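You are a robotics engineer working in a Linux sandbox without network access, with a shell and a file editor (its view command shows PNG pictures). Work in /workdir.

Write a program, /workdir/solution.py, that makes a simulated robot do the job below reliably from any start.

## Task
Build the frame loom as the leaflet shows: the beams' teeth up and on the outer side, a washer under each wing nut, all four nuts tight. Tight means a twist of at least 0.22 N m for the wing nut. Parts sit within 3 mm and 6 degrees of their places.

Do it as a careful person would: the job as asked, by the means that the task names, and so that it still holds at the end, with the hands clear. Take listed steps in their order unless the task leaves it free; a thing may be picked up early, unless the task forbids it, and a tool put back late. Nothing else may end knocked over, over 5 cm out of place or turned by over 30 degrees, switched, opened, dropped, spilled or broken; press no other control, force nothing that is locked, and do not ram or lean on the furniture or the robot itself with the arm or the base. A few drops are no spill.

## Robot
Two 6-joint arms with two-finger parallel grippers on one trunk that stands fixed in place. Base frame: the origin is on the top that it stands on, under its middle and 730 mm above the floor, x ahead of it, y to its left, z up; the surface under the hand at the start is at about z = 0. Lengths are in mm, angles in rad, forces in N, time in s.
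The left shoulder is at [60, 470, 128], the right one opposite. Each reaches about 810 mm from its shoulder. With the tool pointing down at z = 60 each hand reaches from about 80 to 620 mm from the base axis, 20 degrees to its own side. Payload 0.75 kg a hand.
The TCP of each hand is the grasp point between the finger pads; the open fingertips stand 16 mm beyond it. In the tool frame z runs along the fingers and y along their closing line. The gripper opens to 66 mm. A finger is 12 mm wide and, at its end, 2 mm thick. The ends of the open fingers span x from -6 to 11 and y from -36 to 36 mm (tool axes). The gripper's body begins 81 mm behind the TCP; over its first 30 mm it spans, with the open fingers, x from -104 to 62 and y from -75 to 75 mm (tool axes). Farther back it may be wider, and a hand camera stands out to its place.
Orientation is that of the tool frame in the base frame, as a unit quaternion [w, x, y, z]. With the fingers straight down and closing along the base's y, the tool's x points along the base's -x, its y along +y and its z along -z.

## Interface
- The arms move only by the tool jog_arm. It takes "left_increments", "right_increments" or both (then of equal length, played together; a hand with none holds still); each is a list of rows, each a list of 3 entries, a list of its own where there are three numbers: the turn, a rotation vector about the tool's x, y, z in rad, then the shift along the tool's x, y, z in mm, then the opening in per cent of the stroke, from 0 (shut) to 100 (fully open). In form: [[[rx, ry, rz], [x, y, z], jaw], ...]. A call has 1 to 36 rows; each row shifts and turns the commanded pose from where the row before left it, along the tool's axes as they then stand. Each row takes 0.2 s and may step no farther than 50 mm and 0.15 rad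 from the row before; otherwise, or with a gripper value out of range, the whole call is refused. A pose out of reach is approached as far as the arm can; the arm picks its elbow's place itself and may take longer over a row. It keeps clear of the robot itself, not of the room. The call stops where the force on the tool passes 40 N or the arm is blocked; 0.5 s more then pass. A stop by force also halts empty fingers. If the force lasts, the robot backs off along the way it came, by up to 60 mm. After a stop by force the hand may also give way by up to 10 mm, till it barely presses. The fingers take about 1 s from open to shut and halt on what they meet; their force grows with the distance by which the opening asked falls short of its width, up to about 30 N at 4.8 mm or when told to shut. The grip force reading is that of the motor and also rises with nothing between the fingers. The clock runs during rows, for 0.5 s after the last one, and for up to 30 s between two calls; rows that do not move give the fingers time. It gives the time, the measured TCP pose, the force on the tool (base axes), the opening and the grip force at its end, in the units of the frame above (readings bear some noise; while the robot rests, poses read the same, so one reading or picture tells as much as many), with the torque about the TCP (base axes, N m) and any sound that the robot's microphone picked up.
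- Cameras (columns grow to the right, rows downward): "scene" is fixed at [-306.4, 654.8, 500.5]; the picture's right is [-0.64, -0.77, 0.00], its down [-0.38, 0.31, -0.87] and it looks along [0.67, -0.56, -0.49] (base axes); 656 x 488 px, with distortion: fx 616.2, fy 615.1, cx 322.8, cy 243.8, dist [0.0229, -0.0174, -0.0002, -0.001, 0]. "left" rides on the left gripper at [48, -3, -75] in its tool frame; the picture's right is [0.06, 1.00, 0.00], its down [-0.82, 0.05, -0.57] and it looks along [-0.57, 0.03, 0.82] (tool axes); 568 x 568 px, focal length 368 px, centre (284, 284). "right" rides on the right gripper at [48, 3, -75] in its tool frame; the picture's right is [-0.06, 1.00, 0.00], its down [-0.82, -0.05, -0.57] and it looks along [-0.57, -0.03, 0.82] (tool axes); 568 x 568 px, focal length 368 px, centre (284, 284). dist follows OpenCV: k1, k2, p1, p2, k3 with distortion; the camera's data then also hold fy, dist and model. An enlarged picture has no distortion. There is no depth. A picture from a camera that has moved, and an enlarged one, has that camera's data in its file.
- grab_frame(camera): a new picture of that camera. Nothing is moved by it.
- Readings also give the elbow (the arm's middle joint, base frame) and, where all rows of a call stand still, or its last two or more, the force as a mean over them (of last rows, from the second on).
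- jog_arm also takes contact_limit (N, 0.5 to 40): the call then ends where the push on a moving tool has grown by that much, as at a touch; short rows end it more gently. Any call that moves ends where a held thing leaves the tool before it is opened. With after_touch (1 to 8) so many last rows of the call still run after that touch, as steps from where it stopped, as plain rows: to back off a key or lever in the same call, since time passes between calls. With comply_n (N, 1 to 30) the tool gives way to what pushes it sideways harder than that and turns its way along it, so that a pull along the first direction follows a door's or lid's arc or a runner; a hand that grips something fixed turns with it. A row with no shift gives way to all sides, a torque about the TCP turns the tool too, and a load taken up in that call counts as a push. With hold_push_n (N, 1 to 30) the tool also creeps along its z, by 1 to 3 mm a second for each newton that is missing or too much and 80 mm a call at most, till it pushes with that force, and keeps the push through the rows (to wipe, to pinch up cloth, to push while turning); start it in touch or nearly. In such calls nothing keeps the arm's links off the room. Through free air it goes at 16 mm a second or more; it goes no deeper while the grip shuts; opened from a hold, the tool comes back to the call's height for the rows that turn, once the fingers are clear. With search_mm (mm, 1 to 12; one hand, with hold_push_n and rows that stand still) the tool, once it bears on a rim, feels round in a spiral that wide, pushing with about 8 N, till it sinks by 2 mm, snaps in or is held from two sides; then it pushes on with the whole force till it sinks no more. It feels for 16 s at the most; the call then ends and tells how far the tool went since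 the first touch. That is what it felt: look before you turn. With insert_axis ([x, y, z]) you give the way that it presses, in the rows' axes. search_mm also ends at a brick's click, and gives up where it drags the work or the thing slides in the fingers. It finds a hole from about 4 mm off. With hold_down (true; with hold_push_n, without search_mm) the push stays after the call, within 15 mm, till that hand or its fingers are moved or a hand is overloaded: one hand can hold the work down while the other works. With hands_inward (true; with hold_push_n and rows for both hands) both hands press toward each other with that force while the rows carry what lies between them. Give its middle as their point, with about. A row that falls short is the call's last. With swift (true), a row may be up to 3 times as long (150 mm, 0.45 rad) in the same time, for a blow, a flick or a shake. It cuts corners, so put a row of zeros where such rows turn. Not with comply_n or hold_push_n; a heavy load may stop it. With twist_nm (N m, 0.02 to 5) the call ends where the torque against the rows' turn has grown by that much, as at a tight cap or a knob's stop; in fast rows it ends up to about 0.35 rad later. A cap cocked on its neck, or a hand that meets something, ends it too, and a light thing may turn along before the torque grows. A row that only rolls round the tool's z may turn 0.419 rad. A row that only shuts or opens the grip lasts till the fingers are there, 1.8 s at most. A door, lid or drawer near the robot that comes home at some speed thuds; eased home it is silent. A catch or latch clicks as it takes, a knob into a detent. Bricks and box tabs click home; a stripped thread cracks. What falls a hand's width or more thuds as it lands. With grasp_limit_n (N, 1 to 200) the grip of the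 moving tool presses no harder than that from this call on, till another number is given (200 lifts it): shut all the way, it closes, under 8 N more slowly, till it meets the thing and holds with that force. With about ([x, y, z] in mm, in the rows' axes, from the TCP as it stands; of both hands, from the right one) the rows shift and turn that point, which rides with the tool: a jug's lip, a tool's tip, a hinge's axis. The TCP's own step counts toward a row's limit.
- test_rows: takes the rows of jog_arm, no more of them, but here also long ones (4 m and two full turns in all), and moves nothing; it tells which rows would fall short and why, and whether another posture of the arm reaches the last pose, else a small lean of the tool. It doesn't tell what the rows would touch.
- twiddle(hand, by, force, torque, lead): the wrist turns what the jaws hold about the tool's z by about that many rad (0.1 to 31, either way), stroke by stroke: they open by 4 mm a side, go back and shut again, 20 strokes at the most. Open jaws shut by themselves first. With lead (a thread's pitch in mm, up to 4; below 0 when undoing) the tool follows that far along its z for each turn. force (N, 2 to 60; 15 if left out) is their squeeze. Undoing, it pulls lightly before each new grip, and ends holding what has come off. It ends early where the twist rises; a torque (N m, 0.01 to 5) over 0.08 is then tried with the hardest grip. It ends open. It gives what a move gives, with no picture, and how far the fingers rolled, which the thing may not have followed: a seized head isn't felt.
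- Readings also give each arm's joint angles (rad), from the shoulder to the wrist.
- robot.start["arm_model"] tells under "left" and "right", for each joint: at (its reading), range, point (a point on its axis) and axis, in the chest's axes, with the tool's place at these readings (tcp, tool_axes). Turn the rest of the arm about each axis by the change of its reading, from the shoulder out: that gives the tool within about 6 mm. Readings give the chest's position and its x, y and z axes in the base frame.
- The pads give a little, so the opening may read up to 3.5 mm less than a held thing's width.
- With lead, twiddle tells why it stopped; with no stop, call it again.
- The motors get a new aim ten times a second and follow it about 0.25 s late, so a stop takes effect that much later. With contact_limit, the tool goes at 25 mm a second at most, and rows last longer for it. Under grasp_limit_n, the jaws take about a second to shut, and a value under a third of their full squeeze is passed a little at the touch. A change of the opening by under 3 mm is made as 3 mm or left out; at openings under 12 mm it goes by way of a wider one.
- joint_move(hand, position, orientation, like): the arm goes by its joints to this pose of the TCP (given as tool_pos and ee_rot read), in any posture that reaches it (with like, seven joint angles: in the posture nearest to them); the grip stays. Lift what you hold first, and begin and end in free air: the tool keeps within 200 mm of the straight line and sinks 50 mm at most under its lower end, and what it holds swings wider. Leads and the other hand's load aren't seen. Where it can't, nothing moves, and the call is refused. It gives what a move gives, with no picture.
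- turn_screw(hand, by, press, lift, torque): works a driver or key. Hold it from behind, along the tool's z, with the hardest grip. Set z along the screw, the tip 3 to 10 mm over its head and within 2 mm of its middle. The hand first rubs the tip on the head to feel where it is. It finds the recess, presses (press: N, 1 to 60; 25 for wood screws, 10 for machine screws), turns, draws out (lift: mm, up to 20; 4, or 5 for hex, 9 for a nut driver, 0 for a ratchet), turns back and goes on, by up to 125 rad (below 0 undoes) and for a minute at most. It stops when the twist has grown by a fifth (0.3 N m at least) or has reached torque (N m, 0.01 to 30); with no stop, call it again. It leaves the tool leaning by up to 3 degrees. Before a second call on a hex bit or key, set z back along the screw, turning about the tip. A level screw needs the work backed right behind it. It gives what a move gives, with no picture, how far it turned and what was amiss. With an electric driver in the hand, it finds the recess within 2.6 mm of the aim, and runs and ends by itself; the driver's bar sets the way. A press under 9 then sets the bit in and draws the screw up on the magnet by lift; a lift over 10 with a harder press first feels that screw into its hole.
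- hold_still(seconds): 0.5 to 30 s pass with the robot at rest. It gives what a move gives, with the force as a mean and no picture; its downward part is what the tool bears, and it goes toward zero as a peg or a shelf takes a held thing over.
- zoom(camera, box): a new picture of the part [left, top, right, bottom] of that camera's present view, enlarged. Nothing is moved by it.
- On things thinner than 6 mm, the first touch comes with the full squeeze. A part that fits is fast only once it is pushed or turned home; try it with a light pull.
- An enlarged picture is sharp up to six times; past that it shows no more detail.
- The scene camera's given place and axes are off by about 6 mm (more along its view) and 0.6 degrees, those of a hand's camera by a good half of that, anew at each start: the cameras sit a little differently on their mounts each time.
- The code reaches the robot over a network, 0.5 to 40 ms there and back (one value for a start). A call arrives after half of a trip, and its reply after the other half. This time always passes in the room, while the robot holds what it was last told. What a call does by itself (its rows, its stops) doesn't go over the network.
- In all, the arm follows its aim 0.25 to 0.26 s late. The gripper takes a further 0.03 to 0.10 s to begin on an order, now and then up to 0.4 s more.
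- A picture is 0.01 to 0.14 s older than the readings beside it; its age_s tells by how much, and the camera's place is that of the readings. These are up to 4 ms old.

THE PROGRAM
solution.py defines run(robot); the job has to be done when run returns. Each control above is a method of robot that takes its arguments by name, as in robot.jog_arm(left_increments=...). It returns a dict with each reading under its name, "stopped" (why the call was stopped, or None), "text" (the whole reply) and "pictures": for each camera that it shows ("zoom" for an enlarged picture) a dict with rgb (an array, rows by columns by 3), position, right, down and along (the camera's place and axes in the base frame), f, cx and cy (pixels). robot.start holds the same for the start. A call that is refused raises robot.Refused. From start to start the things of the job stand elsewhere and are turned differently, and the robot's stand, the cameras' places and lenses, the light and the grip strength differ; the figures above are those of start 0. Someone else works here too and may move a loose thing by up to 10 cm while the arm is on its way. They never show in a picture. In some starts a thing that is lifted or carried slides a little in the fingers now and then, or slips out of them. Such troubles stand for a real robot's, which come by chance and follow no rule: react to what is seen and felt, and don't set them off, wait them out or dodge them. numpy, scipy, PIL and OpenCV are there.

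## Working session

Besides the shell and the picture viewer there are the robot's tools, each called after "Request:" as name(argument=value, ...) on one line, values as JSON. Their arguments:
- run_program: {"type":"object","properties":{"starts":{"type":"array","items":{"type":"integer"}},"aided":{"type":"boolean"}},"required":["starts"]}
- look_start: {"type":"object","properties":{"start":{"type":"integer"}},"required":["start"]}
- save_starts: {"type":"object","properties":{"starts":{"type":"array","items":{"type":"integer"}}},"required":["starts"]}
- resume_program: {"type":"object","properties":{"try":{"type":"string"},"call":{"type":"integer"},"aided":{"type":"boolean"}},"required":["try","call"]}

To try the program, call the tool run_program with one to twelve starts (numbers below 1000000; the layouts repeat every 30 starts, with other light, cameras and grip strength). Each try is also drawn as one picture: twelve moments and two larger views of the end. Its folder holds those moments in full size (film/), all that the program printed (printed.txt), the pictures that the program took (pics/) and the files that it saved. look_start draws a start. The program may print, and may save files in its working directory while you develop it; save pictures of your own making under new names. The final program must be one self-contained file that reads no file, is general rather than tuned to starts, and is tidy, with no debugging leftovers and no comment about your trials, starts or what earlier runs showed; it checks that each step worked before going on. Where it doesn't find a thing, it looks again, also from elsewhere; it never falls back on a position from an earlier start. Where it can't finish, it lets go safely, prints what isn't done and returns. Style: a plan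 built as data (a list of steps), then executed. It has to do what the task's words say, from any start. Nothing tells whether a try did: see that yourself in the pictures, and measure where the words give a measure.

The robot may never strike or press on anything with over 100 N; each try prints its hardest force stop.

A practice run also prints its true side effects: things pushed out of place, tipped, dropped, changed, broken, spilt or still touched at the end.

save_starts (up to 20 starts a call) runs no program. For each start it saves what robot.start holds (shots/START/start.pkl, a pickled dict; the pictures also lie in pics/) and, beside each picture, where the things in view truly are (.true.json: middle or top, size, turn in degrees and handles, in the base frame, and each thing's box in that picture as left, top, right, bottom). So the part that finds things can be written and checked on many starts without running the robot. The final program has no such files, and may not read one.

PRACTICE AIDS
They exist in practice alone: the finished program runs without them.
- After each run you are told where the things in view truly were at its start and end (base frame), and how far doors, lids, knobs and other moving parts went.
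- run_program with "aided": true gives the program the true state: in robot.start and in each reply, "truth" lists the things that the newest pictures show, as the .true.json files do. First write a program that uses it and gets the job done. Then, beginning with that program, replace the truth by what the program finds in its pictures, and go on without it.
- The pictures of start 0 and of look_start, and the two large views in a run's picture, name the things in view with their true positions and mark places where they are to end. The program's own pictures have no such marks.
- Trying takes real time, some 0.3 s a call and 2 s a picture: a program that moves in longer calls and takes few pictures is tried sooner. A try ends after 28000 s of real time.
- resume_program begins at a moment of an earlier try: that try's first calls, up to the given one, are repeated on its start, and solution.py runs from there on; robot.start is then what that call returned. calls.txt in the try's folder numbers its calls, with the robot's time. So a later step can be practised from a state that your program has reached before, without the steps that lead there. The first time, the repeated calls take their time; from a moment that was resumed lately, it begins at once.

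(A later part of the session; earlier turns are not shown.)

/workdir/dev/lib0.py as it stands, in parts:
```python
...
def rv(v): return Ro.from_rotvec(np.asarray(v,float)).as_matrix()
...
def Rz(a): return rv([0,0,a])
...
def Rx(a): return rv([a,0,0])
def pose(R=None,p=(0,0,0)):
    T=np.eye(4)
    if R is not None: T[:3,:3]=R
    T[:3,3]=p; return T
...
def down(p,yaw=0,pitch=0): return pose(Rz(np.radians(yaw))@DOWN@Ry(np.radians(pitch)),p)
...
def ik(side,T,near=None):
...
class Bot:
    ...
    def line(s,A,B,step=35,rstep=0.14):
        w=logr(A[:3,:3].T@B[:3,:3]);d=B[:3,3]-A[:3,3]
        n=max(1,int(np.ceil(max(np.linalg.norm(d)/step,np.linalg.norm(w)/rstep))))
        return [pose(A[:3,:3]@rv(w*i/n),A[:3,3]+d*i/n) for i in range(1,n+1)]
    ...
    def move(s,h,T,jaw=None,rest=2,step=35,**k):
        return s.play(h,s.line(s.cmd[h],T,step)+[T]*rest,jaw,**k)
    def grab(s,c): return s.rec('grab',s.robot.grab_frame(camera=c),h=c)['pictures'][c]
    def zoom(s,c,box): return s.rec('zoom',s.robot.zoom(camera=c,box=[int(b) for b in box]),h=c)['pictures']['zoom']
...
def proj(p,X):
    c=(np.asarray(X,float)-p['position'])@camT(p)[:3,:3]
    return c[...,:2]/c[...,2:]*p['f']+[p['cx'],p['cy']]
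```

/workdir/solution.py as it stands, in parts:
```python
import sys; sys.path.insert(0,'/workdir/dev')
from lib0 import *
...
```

View /workdir/tmp/a.jpg

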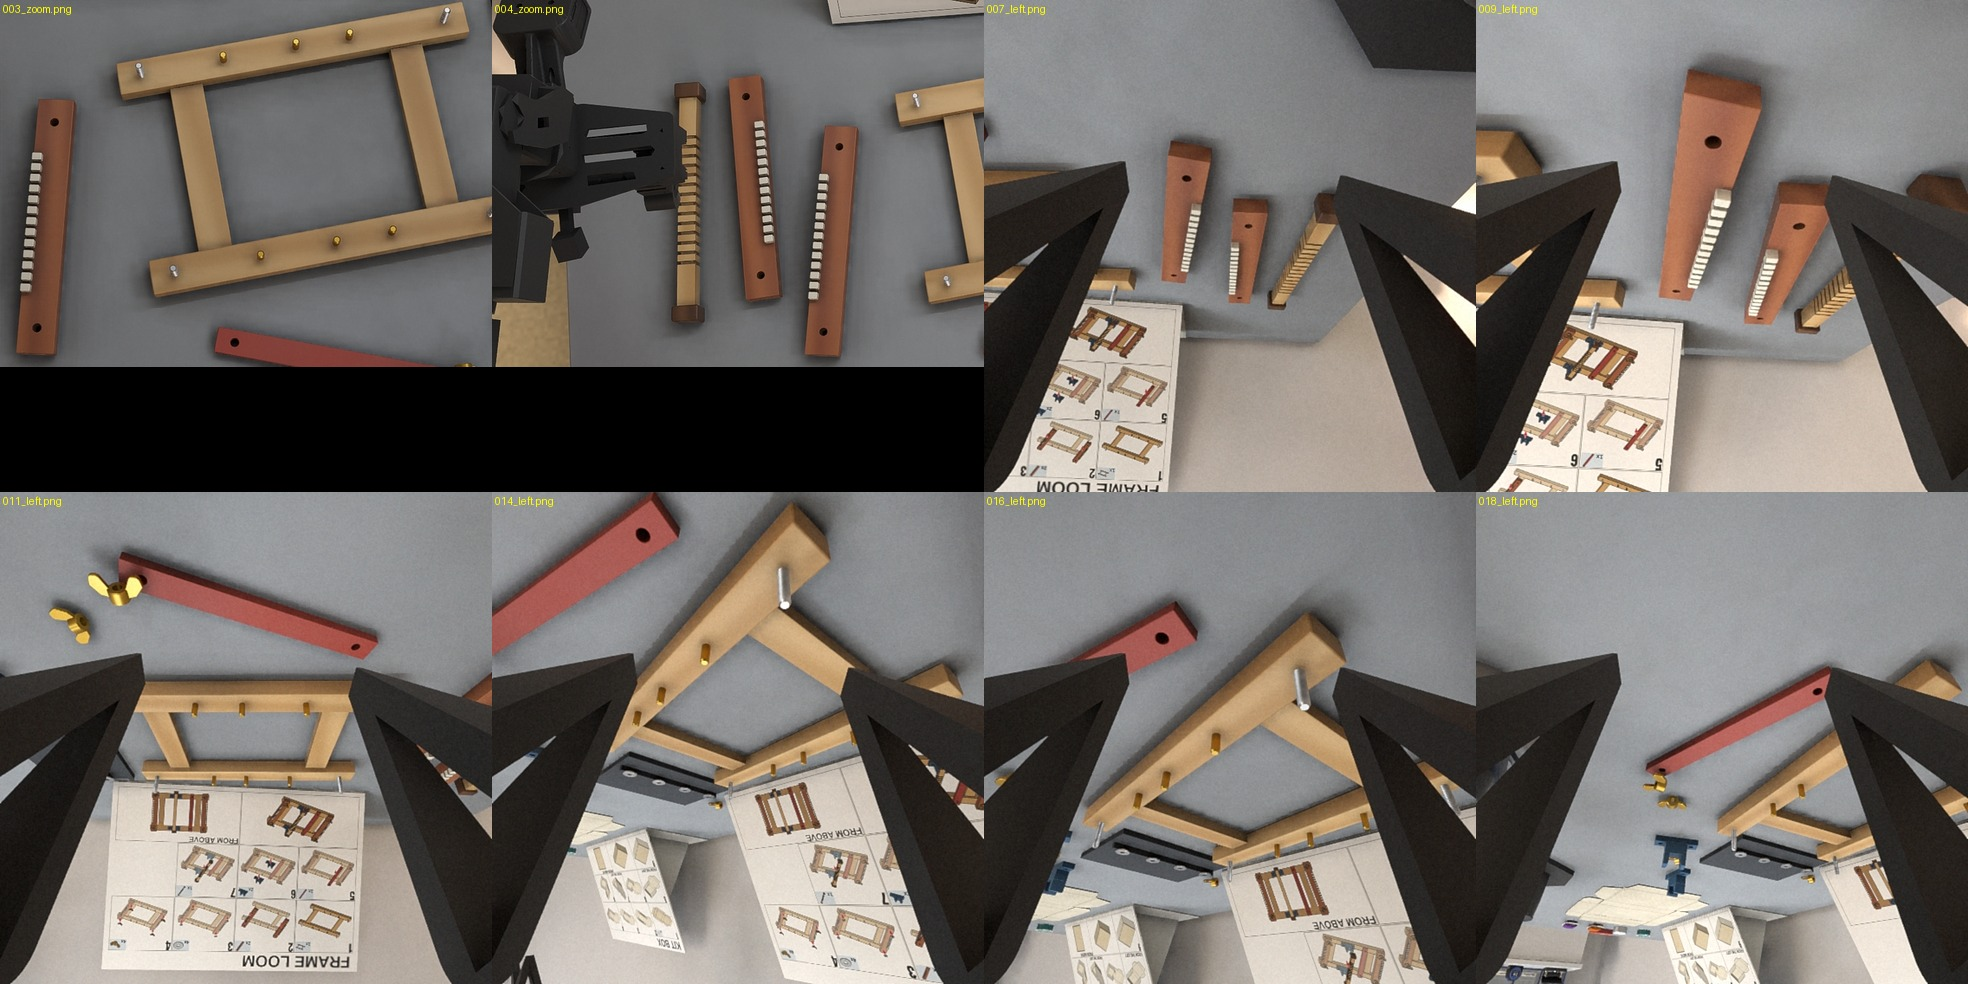

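View /workdir/tmp/b.jpg

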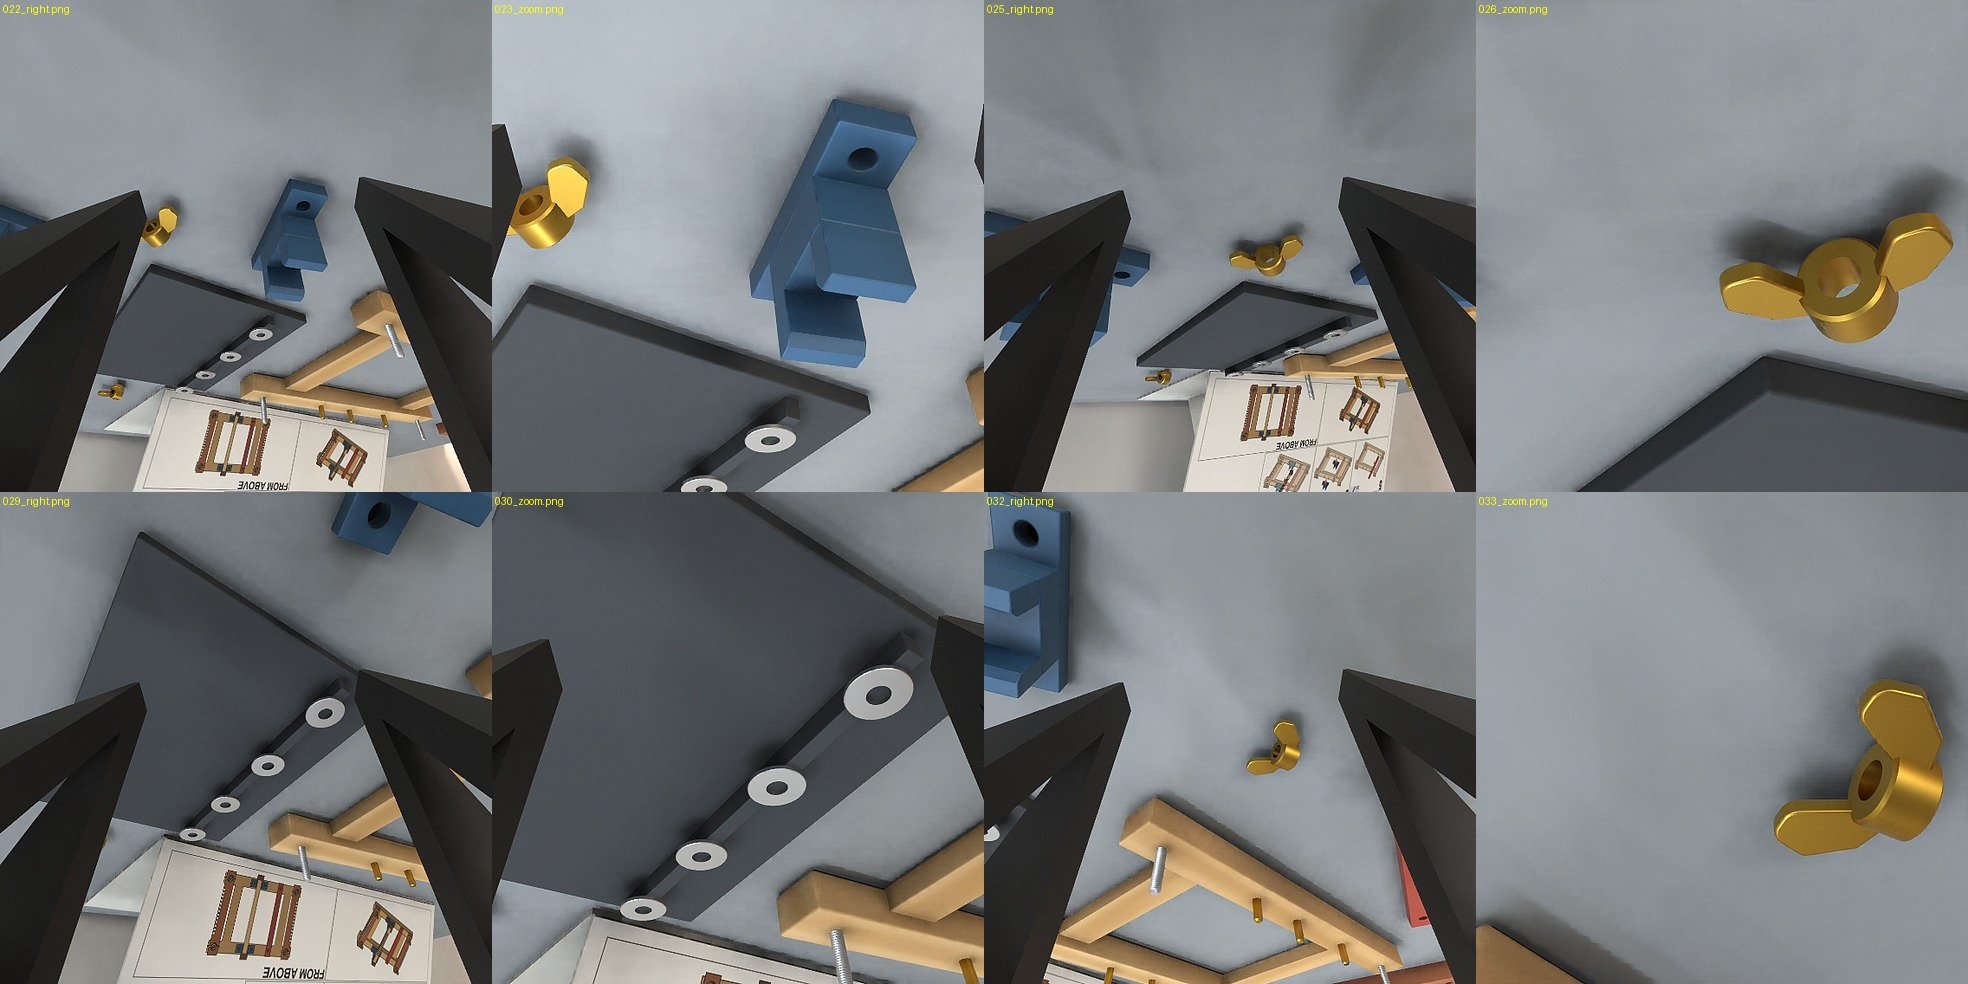

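```bash
cd /workdir; cat > dev/off.py <<'E'
import sys; sys.path.insert(0,'/workdir/dev')
from lib0 import *
import json,glob
from PIL import Image
def load(f):
    p=json.load(open(f.replace('.png','.json')))
    p={k:(np.array(v) if isinstance(v,list) else v) for k,v in p.items()}
    p['rgb']=np.array(Image.open(f).convert('RGB'));return p
def rect(p,c,yaw,z,w,h,s,grid=10):
    u,v=np.meshgrid((np.arange(int(w*s))+.5)/s-w/2,h/2-(np.arange(int(h*s))+.5)/s)
    X=np.stack([u,v,0*u],-1)@Rz(np.radians(yaw)).T+[c[0],c[1],z]
    m=(proj(p,X)-.5).astype(np.float32)
    im=cv2.remap(p['rgb'],m[...,0],m[...,1],cv2.INTER_CUBIC)
    o=im.copy()
    for x in range(-int(w/2/grid)*grid,int(w/2)+1,grid):
        cv2.line(o,(int((x+w/2)*s),0),(int((x+w/2)*s),im.shape[0]),(0,255,255) if x%50==0 else (0,120,255),1)
    for y in range(-int(h/2/grid)*grid,int(h/2)+1,grid):
        cv2.line(o,(0,int((h/2-y)*s)),(im.shape[1],int((h/2-y)*s)),(0,255,255) if y%50==0 else (0,120,255),1)
    return cv2.addWeighted(im,.7,o,.3,0)
def save(im,f): Image.fromarray(im).save(f)
E
python3 - <<'E'
import sys; sys.path.insert(0,'/workdir/dev')
from off import *
R='runs/006_start13/pics/'
p=load(R+'003_zoom.png');q=load(R+'004_zoom.png')
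a=rect(p,(363,79),-88,16,340,240,4)
b=rect(q,(360,370),0,15,340,170,4)
save(np.vstack([a,b]),'tmp/a.png')
E
```

```text
(no output)
```

View /workdir/tmp/a.png

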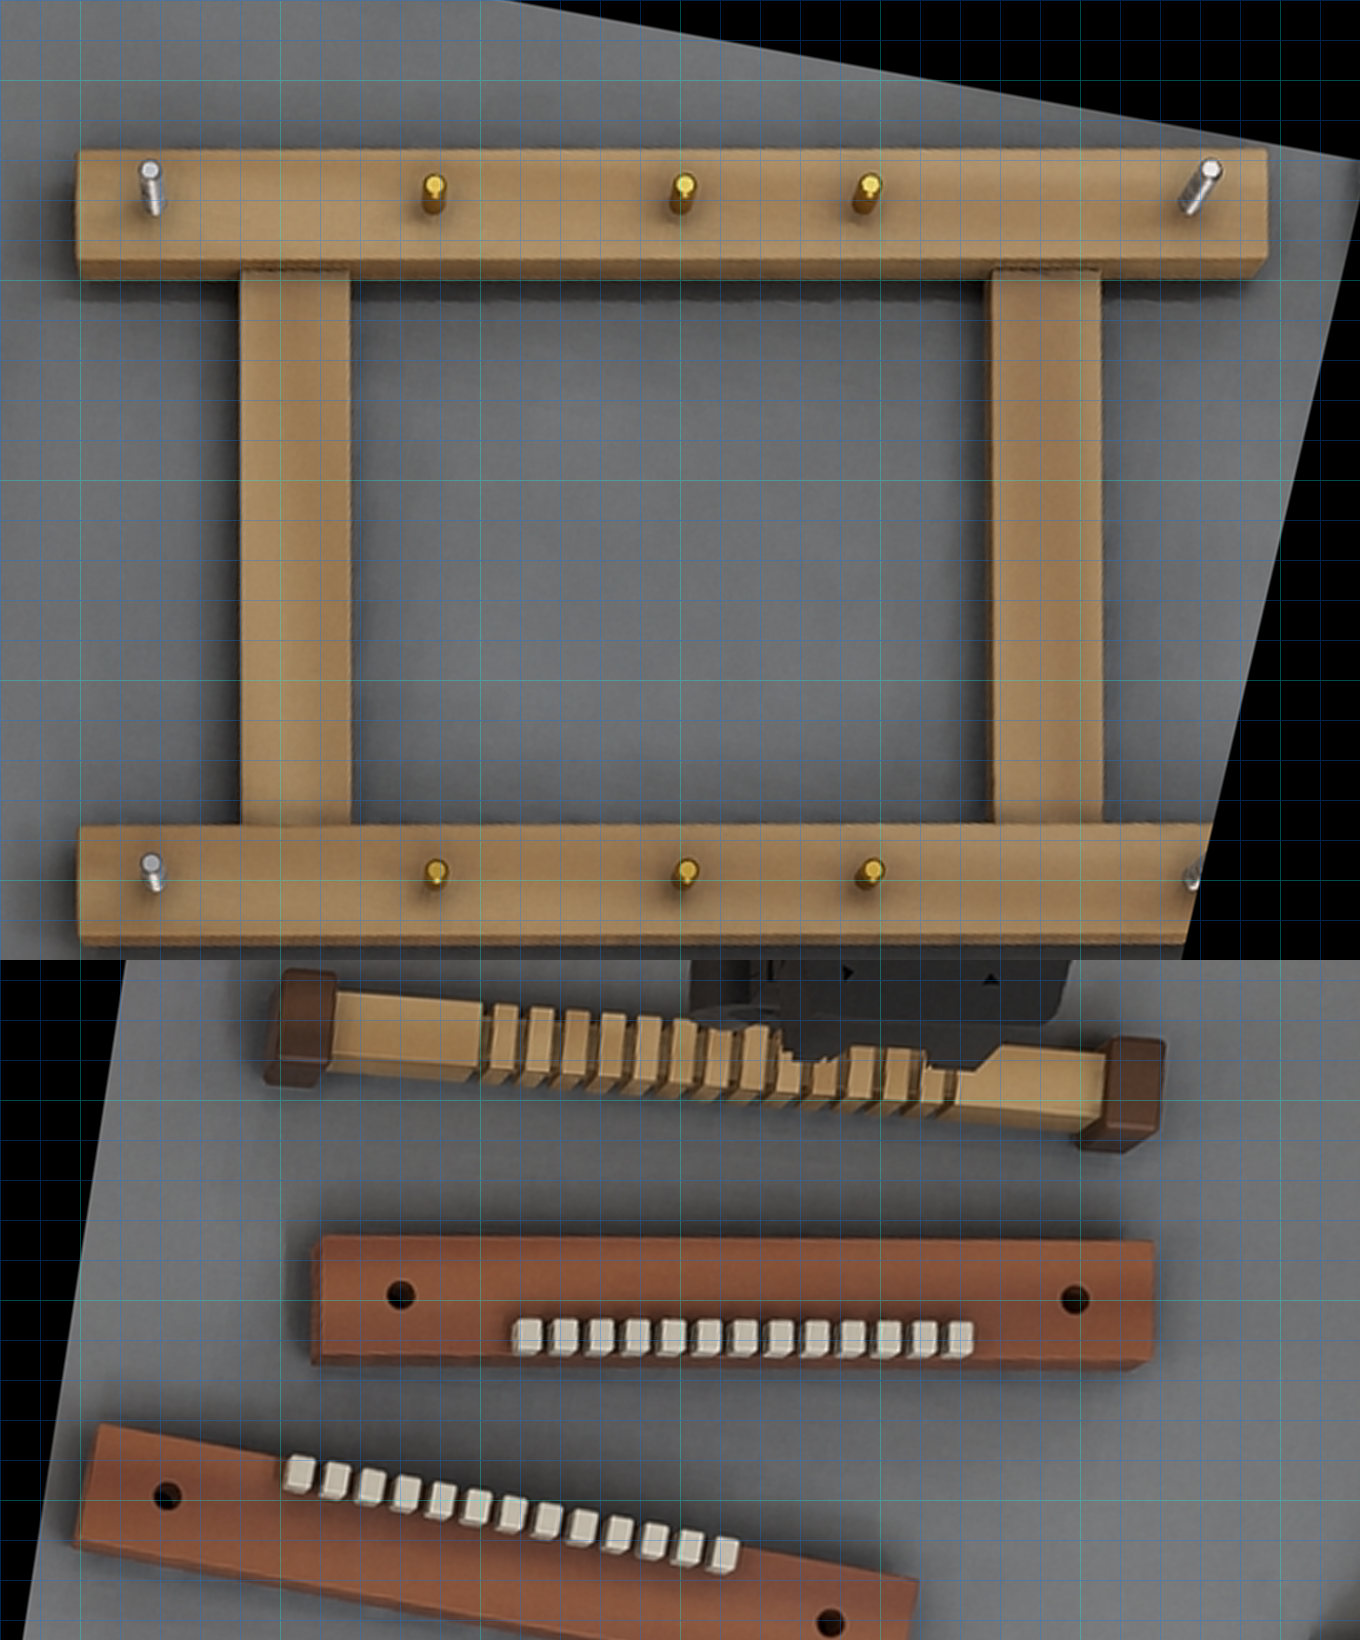

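```bash
cd /workdir; python3 - <<'E'
from PIL import Image
W=Image.new('RGB',(8*240,4*240))
for s in range(30):
    W.paste(Image.open(f'shots/{s}/pics/000_{"left" if s%2 else "right"}.png').resize((240,240),Image.LANCZOS),((s%8)*240,(s//8)*240))
W.save('tmp/a.jpg',quality=92)
E
```

```text
(no output)
```

View /workdir/tmp/a.jpg

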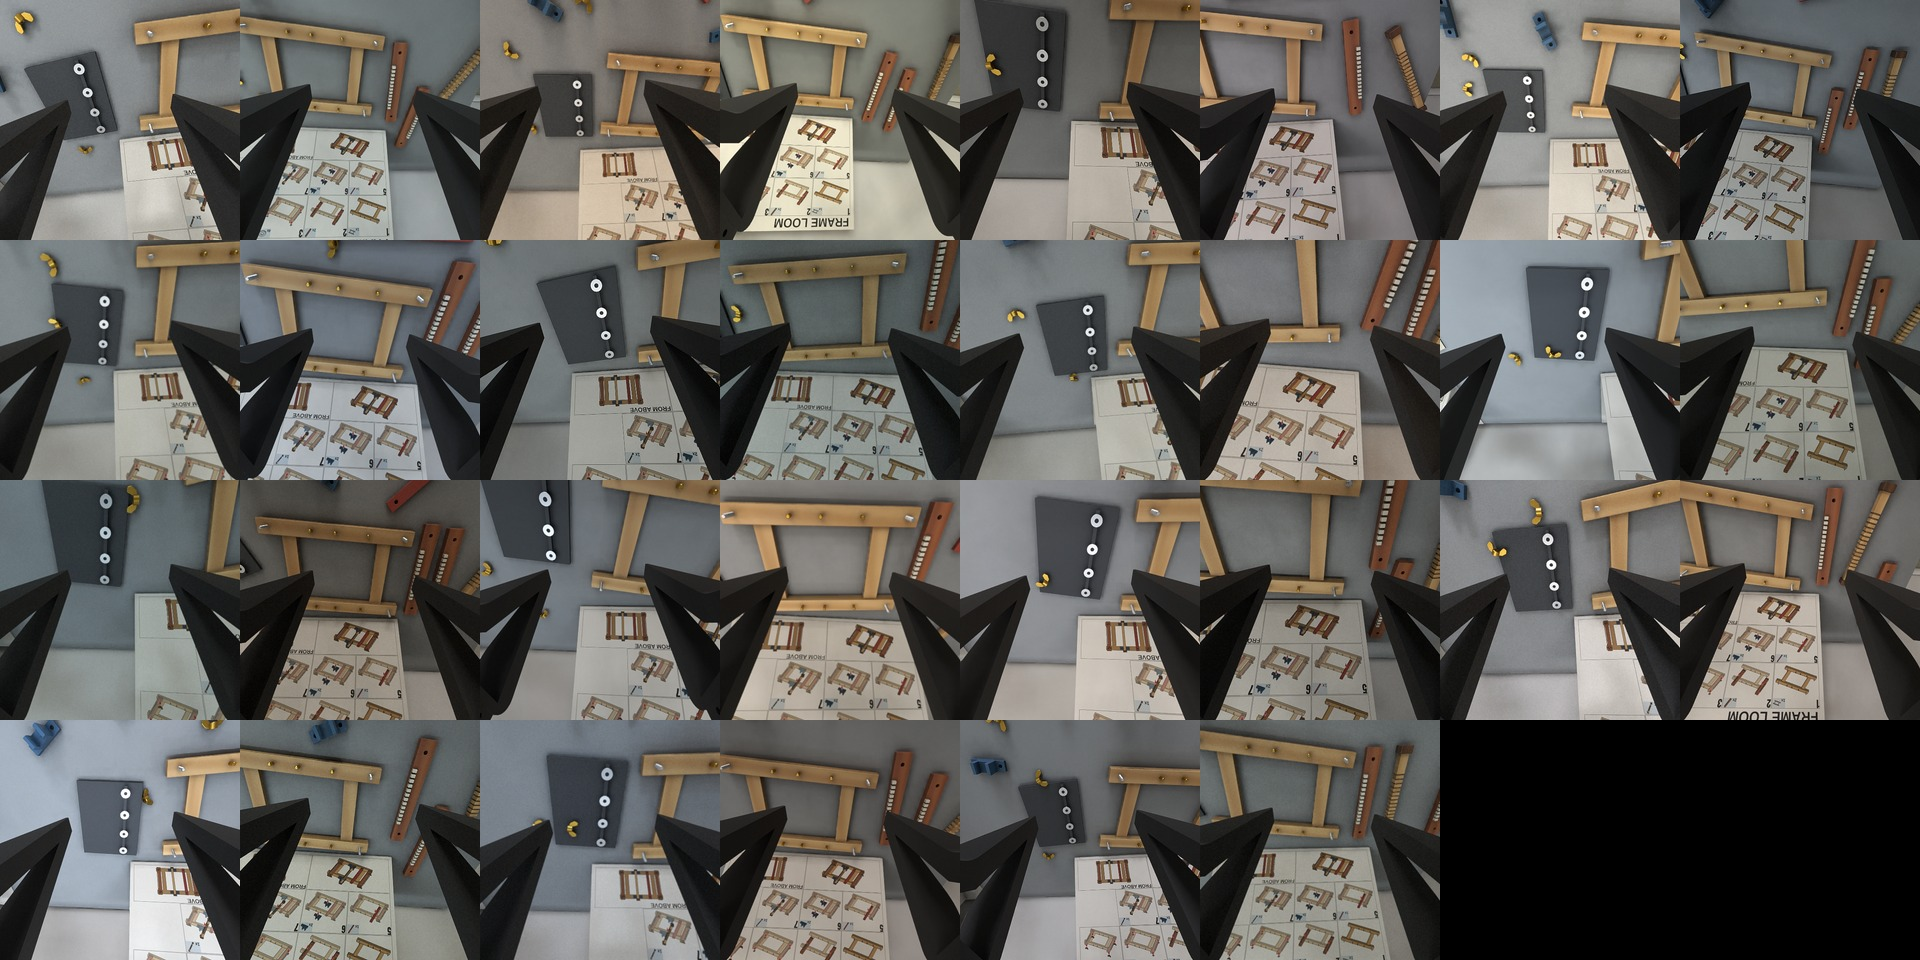

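```bash
cd /workdir; cat > solution.py <<'E'
import sys; sys.path.insert(0,'/workdir/dev')
from lib0 import *
def run(robot):
    t0=time.time()
    b=Bot(robot); rng=np.random.default_rng(1)
    F=[t for t in robot.start['truth'] if t['name']=='loom frame'][0]
    TF=pose(Rz(np.radians(F['yaw'])),F['centre'][:2]+[0])
    P=np.array([[x,y,16] for x in range(-150,151,15) for y in (-85,85)]+[[x,y,10] for x in (-95,95) for y in range(-60,61,20)])@TF[:3,:3].T+TF[:3,3]
    CAM=pose(np.array([[0,1,0],[-.819,0,-.574],[-.574,0,.819]]).T,(48,0,-74.7))
    def ok(h,T):
        q=ik(h,T)
        if q is None or q[2]<0.65 or q[2]>2.7 or abs(q[5])>2.8 or not 0.3<q[4]<2.0 or abs(q[3])>1.2: return False
        C=T@CAM;c=(P-C[:3,3])@C[:3,:3];uv=c[:,:2]/c[:,2:]*368
        vis=(c[:,2]>0)&(abs(uv).max(1)<280)&((uv[:,1]<-70)|(abs(uv[:,0])<110+0.35*(uv[:,1]+70)))
        if vis.mean()<0.45 or vis[0:42:2].mean()<0.25 or vis[1:42:2].mean()<0.25: return False
        B=np.array([[x,y,z] for x in(-104,62) for y in(-75,75) for z in(-81,-140)]+[[0,0,16]])@T[:3,:3].T+T[:3,3]
        return (B[:,0]<500+0.7*B[:,2]).all()
    for h,o in (('left','right'),('right','left')):
        sg=1 if h=='left' else -1
        b.move(o,down([330,-sg*400,250]))
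        n=0
        while n<(26 if h=='left' else 16):
            T=down([rng.uniform(180,460),rng.uniform(-150,380),rng.uniform(95,270)],sg*rng.uniform(-130,50),rng.uniform(-20,25))@pose(Rx(np.radians(rng.uniform(-10,10))))
            if not ok(h,T): continue
            n+=1
            b.move(h,T); b.grab(h)
            if n%4==0:
                for k in range(2):
                    T2=T@pose(rv(rng.normal(0,.02,3)),rng.normal(0,6,3)*[1,1,.5]);b.move(h,T2);b.grab(h)
        b.move(h,down([330,sg*130,200],0,-25))
        for j in (60,30,0,100):
            b.move(h,b.cmd[h],j,rest=6); b.grab(h); 
            if j in (0,30): b.zoom(h,[214,184,354,324])
    print(t0,time.time())
E
```

```text
(no output)
```

Request:
run_program(starts=[3,10,20], aided=true)

```text
start 3: the program ran to its end; ended at 155 s after 148 calls; force stops 0; side effects: none; picture: runs/007_start3/film.png
truly, at the start (base frame, mm): loom frame middle [382.0, 146.0, 23.0], turned 91.0 degrees; warp beam middle [419.0, 359.0, 12.0], turned -93.0 degrees; warp beam middle [453.0, 432.0, 12.0], turned -88.0 degrees; washer middle [344.0, -78.0, 17.0], turned 90.0 degrees; washer middle [388.0, -78.0, 17.0], turned 90.0 degrees; washer middle [432.0, -78.0, 17.0], turned 90.0 degrees; washer middle [476.0, -78.0, 17.0], turned 90.0 degrees; heddle block middle [195.0, 66.0, 20.0], turned 38.0 degrees; heddle block middle [141.0, -48.0, 20.0], turned -164.0 degrees; heddle bar middle [366.0, 518.0, 12.0], turned 97.0 degrees; lease stick middle [172.0, 228.0, 5.0], turned 41.0 degrees; wing nut middle [285.0, -110.0, 7.0], turned 116.0 degrees; wing nut middle [239.0, -208.0, 7.0], turned 6.0 degrees; wing nut middle [533.0, -174.0, 7.0], turned -149.0 degrees; wing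 nut middle [290.0, -175.0, 7.0], turned 98.0 degrees; parts board middle [410.0, -110.0, 8.0], turned -90.0 degrees
truly, at the end (base frame, mm): loom frame middle [382.0, 146.0, 23.0], turned 91.0 degrees; warp beam middle [419.0, 359.0, 12.0], turned -93.0 degrees; warp beam middle [453.0, 432.0, 12.0], turned -88.0 degrees; washer middle [344.0, -78.0, 17.0], turned 90.0 degrees; washer middle [388.0, -78.0, 17.0], turned 90.0 degrees; washer middle [432.0, -78.0, 17.0], turned 90.0 degrees; washer middle [476.0, -78.0, 17.0], turned 90.0 degrees; heddle block middle [195.0, 66.0, 20.0], turned 38.0 degrees; heddle block middle [141.0, -48.0, 20.0], turned -164.0 degrees; heddle bar middle [366.0, 518.0, 12.0], turned 97.0 degrees; lease stick middle [172.0, 228.0, 5.0], turned 41.0 degrees; wing nut middle [285.0, -110.0, 7.0], turned 116.0 degrees; wing nut middle [239.0, -208.0, 7.0], turned 6.0 degrees; wing nut middle [533.0, -174.0, 7.0], turned -149.0 degrees; wing nut middle [290.0, -175.0, 7.0], turned 98.0 degrees; parts board middle [410.0, -110.0, 8.0], turned -90.0 degrees
truly, parts that move: kit box lid flap turns from 90 (shut) to 0 (open) degrees: 0 at the start, 0 to 0 on the way, 0 at the end
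1798203795.3479128 1798203971.8954737

start 10: the program ran to its end; ended at 159 s after 148 calls; force stops 0; side effects: none; picture: runs/007_start10/film.png
truly, at the start (base frame, mm): loom frame middle [396.0, 110.0, 23.0], turned -88.0 degrees; warp beam middle [423.0, 305.0, 12.0], turned -87.0 degrees; warp beam middle [458.0, 381.0, 12.0], turned -95.0 degrees; washer middle [344.0, -106.0, 17.0], turned 95.0 degrees; washer middle [388.0, -102.0, 17.0], turned 95.0 degrees; washer middle [432.0, -99.0, 17.0], turned 95.0 degrees; washer middle [476.0, -95.0, 17.0], turned 95.0 degrees; heddle block middle [116.0, 139.0, 20.0], turned -4.0 degrees; heddle block middle [214.0, -39.0, 20.0], turned 30.0 degrees; heddle bar middle [333.0, 474.0, 12.0], turned -69.0 degrees; lease stick middle [193.0, 159.0, 5.0], turned -169.0 degrees; wing nut middle [256.0, 88.0, 7.0], turned -111.0 degrees; wing nut middle [243.0, -136.0, 7.0], turned -45.0 degrees; wing nut middle [269.0, -247.0, 7.0], turned -105.0 degrees; parts board middle [413.0, -132.0, 8.0], turned -85.0 degrees; leaflet middle [625.0, 23.0, 133.0], turned -89.0 degrees
truly, at the end (base frame, mm): loom frame middle [396.0, 110.0, 23.0], turned -88.0 degrees; warp beam middle [423.0, 305.0, 12.0], turned -87.0 degrees; warp beam middle [458.0, 381.0, 12.0], turned -95.0 degrees; washer middle [344.0, -106.0, 17.0], turned 95.0 degrees; washer middle [388.0, -102.0, 17.0], turned 95.0 degrees; washer middle [432.0, -99.0, 17.0], turned 95.0 degrees; washer middle [476.0, -95.0, 17.0], turned 95.0 degrees; heddle block middle [116.0, 139.0, 20.0], turned -4.0 degrees; heddle block middle [214.0, -39.0, 20.0], turned 30.0 degrees; heddle bar middle [333.0, 474.0, 12.0], turned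 -69.0 degrees; lease stick middle [193.0, 159.0, 5.0], turned -169.0 degrees; wing nut middle [256.0, 88.0, 7.0], turned -111.0 degrees; wing nut middle [243.0, -136.0, 7.0], turned -45.0 degrees; wing nut middle [436.0, -282.0, 7.0], turned -87.0 degrees; wing nut middle [269.0, -247.0, 7.0], turned -105.0 degrees; parts board middle [413.0, -132.0, 8.0], turned -85.0 degrees
truly, parts that move: kit box lid flap turns from 90 (shut) to 0 (open) degrees: 0 at the start, 0 to 0 on the way, 0 at the end; kit box lid turns from 90 (shut) to 0 (open) degrees: 0 at the start, 0 to 0 on the way, 0 at the end
1798203796.1656358 1798203976.3413887

start 20: the program ran to its end; ended at 158 s after 148 calls; force stops 0; side effects: none; picture: runs/007_start20/film.png
truly, at the start (base frame, mm): loom frame middle [416.0, 133.0, 23.0], turned -92.0 degrees; warp beam middle [345.0, 480.0, 12.0], turned 83.0 degrees; warp beam middle [372.0, 367.0, 12.0], turned -88.0 degrees; washer middle [335.0, -72.0, 17.0], turned 81.0 degrees; washer middle [378.0, -80.0, 17.0], turned 81.0 degrees; washer middle [421.0, -87.0, 17.0], turned 81.0 degrees; washer middle [465.0, -94.0, 17.0], turned 81.0 degrees; heddle block middle [110.0, 54.0, 20.0], turned 142.0 degrees; heddle block middle [259.0, 10.0, 20.0], turned -146.0 degrees; heddle bar middle [412.0, 421.0, 12.0], turned -92.0 degrees; lease stick middle [157.0, 272.0, 5.0], turned 99.0 degrees; wing nut middle [192.0, -233.0, 7.0], turned -50.0 degrees; wing nut middle [237.0, -108.0, 7.0], turned 24.0 degrees; wing nut middle [197.0, -142.0, 7.0], turned -98.0 degrees; wing nut middle [438.0, -176.0, 15.0], turned -45.0 degrees; parts board middle [394.0, -115.0, 8.0], turned -99.0 degrees
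truly, at the end (base frame, mm): loom frame middle [416.0, 133.0, 23.0], turned -92.0 degrees; warp beam middle [345.0, 480.0, 12.0], turned 83.0 degrees; warp beam middle [372.0, 367.0, 12.0], turned -88.0 degrees; washer middle [335.0, -72.0, 17.0], turned 81.0 degrees; washer middle [378.0, -80.0, 17.0], turned 81.0 degrees; washer middle [421.0, -87.0, 17.0], turned 81.0 degrees; washer middle [465.0, -94.0, 17.0], turned 81.0 degrees; heddle block middle [110.0, 54.0, 20.0], turned 142.0 degrees; heddle block middle [259.0, 10.0, 20.0], turned -146.0 degrees; heddle bar middle [412.0, 421.0, 12.0], turned -92.0 degrees; lease stick middle [157.0, 272.0, 5.0], turned 99.0 degrees; wing nut middle [192.0, -233.0, 7.0], turned -50.0 degrees; wing nut middle [237.0, -108.0, 7.0], turned 24.0 degrees; wing nut middle [197.0, -142.0, 7.0], turned -98.0 degrees; wing nut middle [438.0, -176.0, 15.0], turned -45.0 degrees; parts board middle [394.0, -115.0, 8.0], turned -99.0 degrees
truly, parts that move: kit box lid flap turns from 90 (shut) to 0 (open) degrees: 0 at the start, 0 to 0 on the way, 0 at the end
1798203795.3464475 1798203973.2051754
```

```bash
cd /workdir; ls runs; tail -n2 runs/00[789]*/printed.txt; ls runs/007*/pics | tail -32 | grep png | tr '\n' ' '
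```

```text
002_start1
004_start13
005_start13
006_start13
007_start10
007_start20
007_start3
==> runs/007_start10/printed.txt <==
1798203796.1656358 1798203976.3413887

==> runs/007_start20/printed.txt <==
1798203795.3464475 1798203973.2051754

==> runs/007_start3/printed.txt <==
1798203795.3479128 1798203971.8954737
138_right.png 141_right.png 143_right.png 145_right.png 147_right.png 149_right.png 152_right.png 154_right.png 156_right.png 158_right.png 162_right.png 164_right.png 165_zoom.png 167_right.png 168_zoom.png 171_right.png 
```

```bash
cd /workdir; mkdir -p src; cat > src/10_geometry.py <<'E'
"""Builds the frame loom: beams, washers, wing nuts, lease stick, heddle blocks, heddle bar."""
import cv2
import numpy as np

cv2.setNumThreads(1)
rad, deg, norm = np.radians, np.degrees, np.linalg.norm
EX, EY, EZ = np.eye(3)


# ---------------------------------------------------------------- rigid motions

def rot(vector):
    return cv2.Rodrigues(np.asarray(vector, float))[0]


def rot_log(R):
    sine = np.array([R[2, 1] - R[1, 2], R[0, 2] - R[2, 0], R[1, 0] - R[0, 1]]) / 2
    angle = np.arctan2(norm(sine), (np.trace(R) - 1) / 2)
    if angle > 3:
        return cv2.Rodrigues(np.ascontiguousarray(R))[0].ravel()
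    return sine * (angle / norm(sine) if angle > 1e-9 else 1)


def rot_x(a):
    c, s = np.cos(a), np.sin(a)
    return np.array([[1, 0, 0], [0, c, -s], [0, s, c]])


def rot_y(a):
    c, s = np.cos(a), np.sin(a)
    return np.array([[c, 0, s], [0, 1, 0], [-s, 0, c]])


def rot_z(a):
    c, s = np.cos(a), np.sin(a)
    return np.array([[c, -s, 0], [s, c, 0], [0, 0, 1]])


def pose(R=None, p=(0, 0, 0)):
    T = np.eye(4)
    if R is not None:
        T[:3, :3] = R
    T[:3, 3] = p
    return T


def shift(x=0.0, y=0.0, z=0.0):
    return pose(None, (x, y, z))


def flat(x, y, yaw, z=0.0):
    return pose(rot_z(yaw), (x, y, z))


def inv(T):
    return pose(T[:3, :3].T, -T[:3, :3].T @ T[:3, 3])


def apply(T, points):
    return np.asarray(points, float) @ T[:3, :3].T + T[:3, 3]


def nudge(T, step):
    """T shifted by step[:3] and turned about its own origin by step[3:], along the outer axes."""
    return pose(rot(step[3:]) @ T[:3, :3], T[:3, 3] + step[:3])


def gap(A, B):
    """The step for which nudge(A, step) is B."""
    return np.concatenate([B[:3, 3] - A[:3, 3], rot_log(B[:3, :3] @ A[:3, :3].T)])


def unit(v):
    v = np.asarray(v, float)
    return v / np.maximum(norm(v, axis=-1, keepdims=True), 1e-12)


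def wrap(a):
    return (a + np.pi) % (2 * np.pi) - np.pi


def yaw_of(T):
    return np.arctan2(T[1, 0], T[0, 0])


def dot(a, b):
    return (a * b).sum(-1)
E
cat > dev/shapes0.py <<'E'
EDGE, SIDE, RIM = 0, 1, 2
class Shape:
    """A part as convex solids, with its edges sampled into points."""
    def __init__(self, step):
        self.step, self.rows, self.solids, self.corners, self.stuffs = step, [], [], [], []

    def add(self, T, X, t, n1, n2, radius, stuff, kind, length):
        X, t, n1, n2 = np.broadcast_arrays(np.atleast_2d(X), t, n1, n2)
        R = T[:3, :3].T
        extra = np.tile([radius, stuff, kind, length, len(self.solids)], (len(X), 1))
        self.rows.append(np.hstack([apply(T, X), t @ R, n1 @ R, n2 @ R, extra]))

    def line(self, T, a, b, n1, n2, radius, stuff, kind=EDGE):
        length = norm(b - a)
        n = max(1, int(round(length / self.step)))
        X = a + np.outer((np.arange(n) + 0.5) / n, b - a)
        self.add(T, X, unit(b - a), n1, n2, radius, stuff, kind, length / n)

    def solid(self, T, outline, z0, z1, stuff):
        outline = np.asarray(outline, float)
        along = unit(np.roll(outline, -1, 0) - outline)
        normals = np.vstack([np.c_[along[:, 1], -along[:, 0], 0 * along[:, 0]], EZ, -EZ])
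        reach = np.r_[dot(normals[:-2, :2], outline), z1, -z0]
        normals = normals @ T[:3, :3].T
        self.solids.append(np.c_[normals, reach + normals @ T[:3, 3]])
        self.corners.append(apply(T, [[x, y, z] for x, y in outline for z in (z0, z1)]))
        self.stuffs.append(stuff)

    def prism(self, outline, z0, z1, stuff, bevel=0.0, T=np.eye(4)):
        outline = np.asarray(outline, float)
        along = unit(np.roll(outline, -1, 0) - outline)
        out = np.c_[along[:, 1], -along[:, 0], 0 * along[:, 0]]
        before = np.roll(out, 1, 0)
        core = outline - bevel * ((out + before) / (1 + dot(out, before))[:, None])[:, :2]
        low, high = z0 + bevel, z1 - bevel
        for i, (a, b) in enumerate(zip(core, np.roll(core, -1, 0))):
            self.line(T, np.r_[a, high], np.r_[b, high], out[i], EZ, bevel, stuff)
            self.line(T, np.r_[a, low], np.r_[b, low], out[i], -EZ, bevel, stuff)
            self.line(T, np.r_[a, low], np.r_[a, high], out[i], before[i], bevel, stuff)
        self.solid(T, outline, z0, z1, stuff)

    def box(self, x, y, length, width, z0, z1, stuff, bevel=0.0):
        outline = np.array([[-1, -1], [1, -1], [1, 1], [-1, 1]]) * [length / 2, width / 2] + [x, y]
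        self.prism(outline, z0, z1, stuff, bevel)

    def ring(self, x, y, r, z, up, stuff, kind, bevel=0.0):
        n = max(24, int(2 * np.pi * r / self.step))
        a = np.arange(n) * 2 * np.pi / n
        out = np.c_[np.cos(a), np.sin(a), 0 * a]
        self.add(np.eye(4), out * r + [x, y, z], np.cross(EZ, out), -out if kind == RIM else out,
                 up * EZ, bevel, stuff, kind, 2 * np.pi * r / n)

    def post(self, x, y, r, z0, z1, stuff, bevel=0.0, loose=False):
        for side in (1, -1):
            self.line(np.eye(4), np.array([x, y, z0 + bevel]), np.array([x, y, z1 - bevel]),
                      side * EX, EX, r, stuff, SIDE)
        self.ring(x, y, r - bevel, z1 - bevel, 1, stuff, EDGE, bevel)
        if loose:
            self.ring(x, y, r - bevel, z0 + bevel, -1, stuff, EDGE, bevel)
        a = np.arange(10) * np.pi / 5
        self.solid(np.eye(4), np.c_[x + r * np.cos(a), y + r * np.sin(a)], z0, z1, stuff)

    def hole(self, x, y, r, z, stuff, up=1):
        self.ring(x, y, r, z, up, stuff, RIM)

    def done(self):
        rows = np.vstack(self.rows)
        self.X, self.t, self.n1, self.n2 = (rows[:, i:i + 3] for i in (0, 3, 6, 9))
        self.radius, self.length = rows[:, 12], rows[:, 15]
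        self.stuff, self.kind, self.owner = (rows[:, i].astype(int) for i in (13, 14, 16))
        self.owner[self.kind == RIM] = -1
        self.lot = (np.arange(len(rows)) * 0.6180339887) % 1
        self.planes = np.zeros((len(self.solids), max(map(len, self.solids)), 4)) + [0, 0, 0, 1]
        for i, planes in enumerate(self.solids):
            self.planes[i, :len(planes)] = planes
        self.middles = np.array([c.mean(0) for c in self.corners])
        self.spans = np.array([norm(c - c.mean(0), axis=1).max() for c in self.corners])
        return self

    def outline(self, eye, chosen=slice(None)):
        """Points on the contour as seen from eye, their outward directions, and which of them show."""
        X, t, n1, n2, kind = (a[chosen] for a in (self.X, self.t, self.n1, self.n2, self.kind))
        view = unit(eye - X)
        f1, f2 = dot(n1, view), dot(n2, view)
        out = unit(np.cross(t, view))
        sign = np.where(kind == SIDE, dot(n1, n2), np.sign(dot(out, np.where((kind == RIM)[:, None], n1, n1 + n2))))
        out *= sign[:, None]
        shows = np.where(kind == EDGE, f1 * f2 < 0, (kind == SIDE) | (f2 > 0.25))
        return X + out * self.radius[chosen, None], out, shows

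    def hides(self, eye, points, owner=None, margin=0.0):
        """Which of the points lie behind or within this shape, seen from eye."""
        ray = points - eye
        way = unit(ray)
        off = self.middles - eye
        near = dot(off, off) - (way @ off.T) ** 2 < (self.spans + 2 * margin) ** 2
        if owner is not None:
            near &= owner[:, None] != np.arange(len(off))
        i, k = np.nonzero(near)
        planes = self.planes[k]
        room = planes[..., 3] + margin - planes[..., :3] @ eye
        speed = dot(planes[..., :3], ray[i, None])
        with np.errstate(divide='ignore', invalid='ignore'):
            meet = room / np.where(speed == 0, 1e-12, speed)
        enter = np.where(speed < 0, meet, 0).max(1, initial=0)
        leave = np.where(speed >= 0, meet, 1).min(1, initial=1)
        hidden = np.zeros(len(points), bool)
        hidden[i[leave - enter > 1e-4]] = True
        return hidden
E
cat > dev/t1.py <<'E'
import sys; sys.path.insert(0,'/workdir/dev')
from off import load,save
import pickle,glob,json,time
exec(open('/workdir/src/10_geometry.py').read());exec(open('/workdir/dev/shapes0.py').read())
np.set_printoptions(precision=2,suppress=True,linewidth=160)
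WOOD,STEEL,BRASS=0,1,2
def frame(P):
    s=Shape(1.0)
    for y in (-85,85):
        s.box(0,y,P['L'],P['W'],0,P['H'],WOOD,P['bev'])
        for x in (-P['bx'],P['bx']): s.post(x,y,P['br'],P['H'],P['bh'],STEEL,.5)
        for x in (P['p0'],P['p1'],P['p2']): s.post(x,y,P['pr'],P['H'],P['ph'],BRASS,.5)
    for x in (-P['cx'],P['cx']): s.box(x,0,P['cw'],150,P['c0'],P['ch'],WOOD,P['bev'])
    return s.done()
P0=dict(L=300,W=28,H=18,bev=1,bx=130,br=3,bh=45,p0=-60,p1=2,p2=48,pr=3,ph=30,cx=95,cw=28,ch=10,c0=0)
def camT(p): return pose(np.array([p['right'],p['down'],p['along']]).T,p['position'])
def px(p,Xc): return Xc[:,:2]/Xc[:,2:]*p['f']+[p['cx']-.5,p['cy']-.5]
def draw(p,s,Tco,im=None,col=(0,255,0),k=1):
    im=cv2.resize(p['rgb'],None,fx=k,fy=k,interpolation=cv2.INTER_CUBIC) if im is None else im
    eye=inv(Tco)[:3,3];X,o,v=s.outline(eye);X=X[v];v=~s.hides(eye,X,s.owner[v]);Xc=apply(Tco,X[v]);Xc=Xc[Xc[:,2]>5]
    for u in np.round((px(p,Xc)+.5)*k-.5).astype(int):
        if 0<=u[0]<im.shape[1] and 0<=u[1]<im.shape[0]: im[u[1],u[0]]=col
    return im
if __name__=='__main__':
    s=frame(P0);ims=[]
    for run,F in (('007_start3',(382,146,91)),('007_start20',(416,133,-92))):
        fs=sorted(glob.glob(f'runs/{run}/pics/*t.png'))[2:]
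        for f in fs[0:60:15]:
            p=load(f);ims.append(draw(p,s,inv(camT(p))@flat(F[0],F[1],rad(F[2]))))
    save(cv2.resize(np.vstack([np.hstack(ims[:4]),np.hstack(ims[4:])]),None,fx=.85,fy=.85,interpolation=cv2.INTER_AREA),'tmp/a.jpg')
E
python3 dev/t1.py
```

```text
(no output)
```

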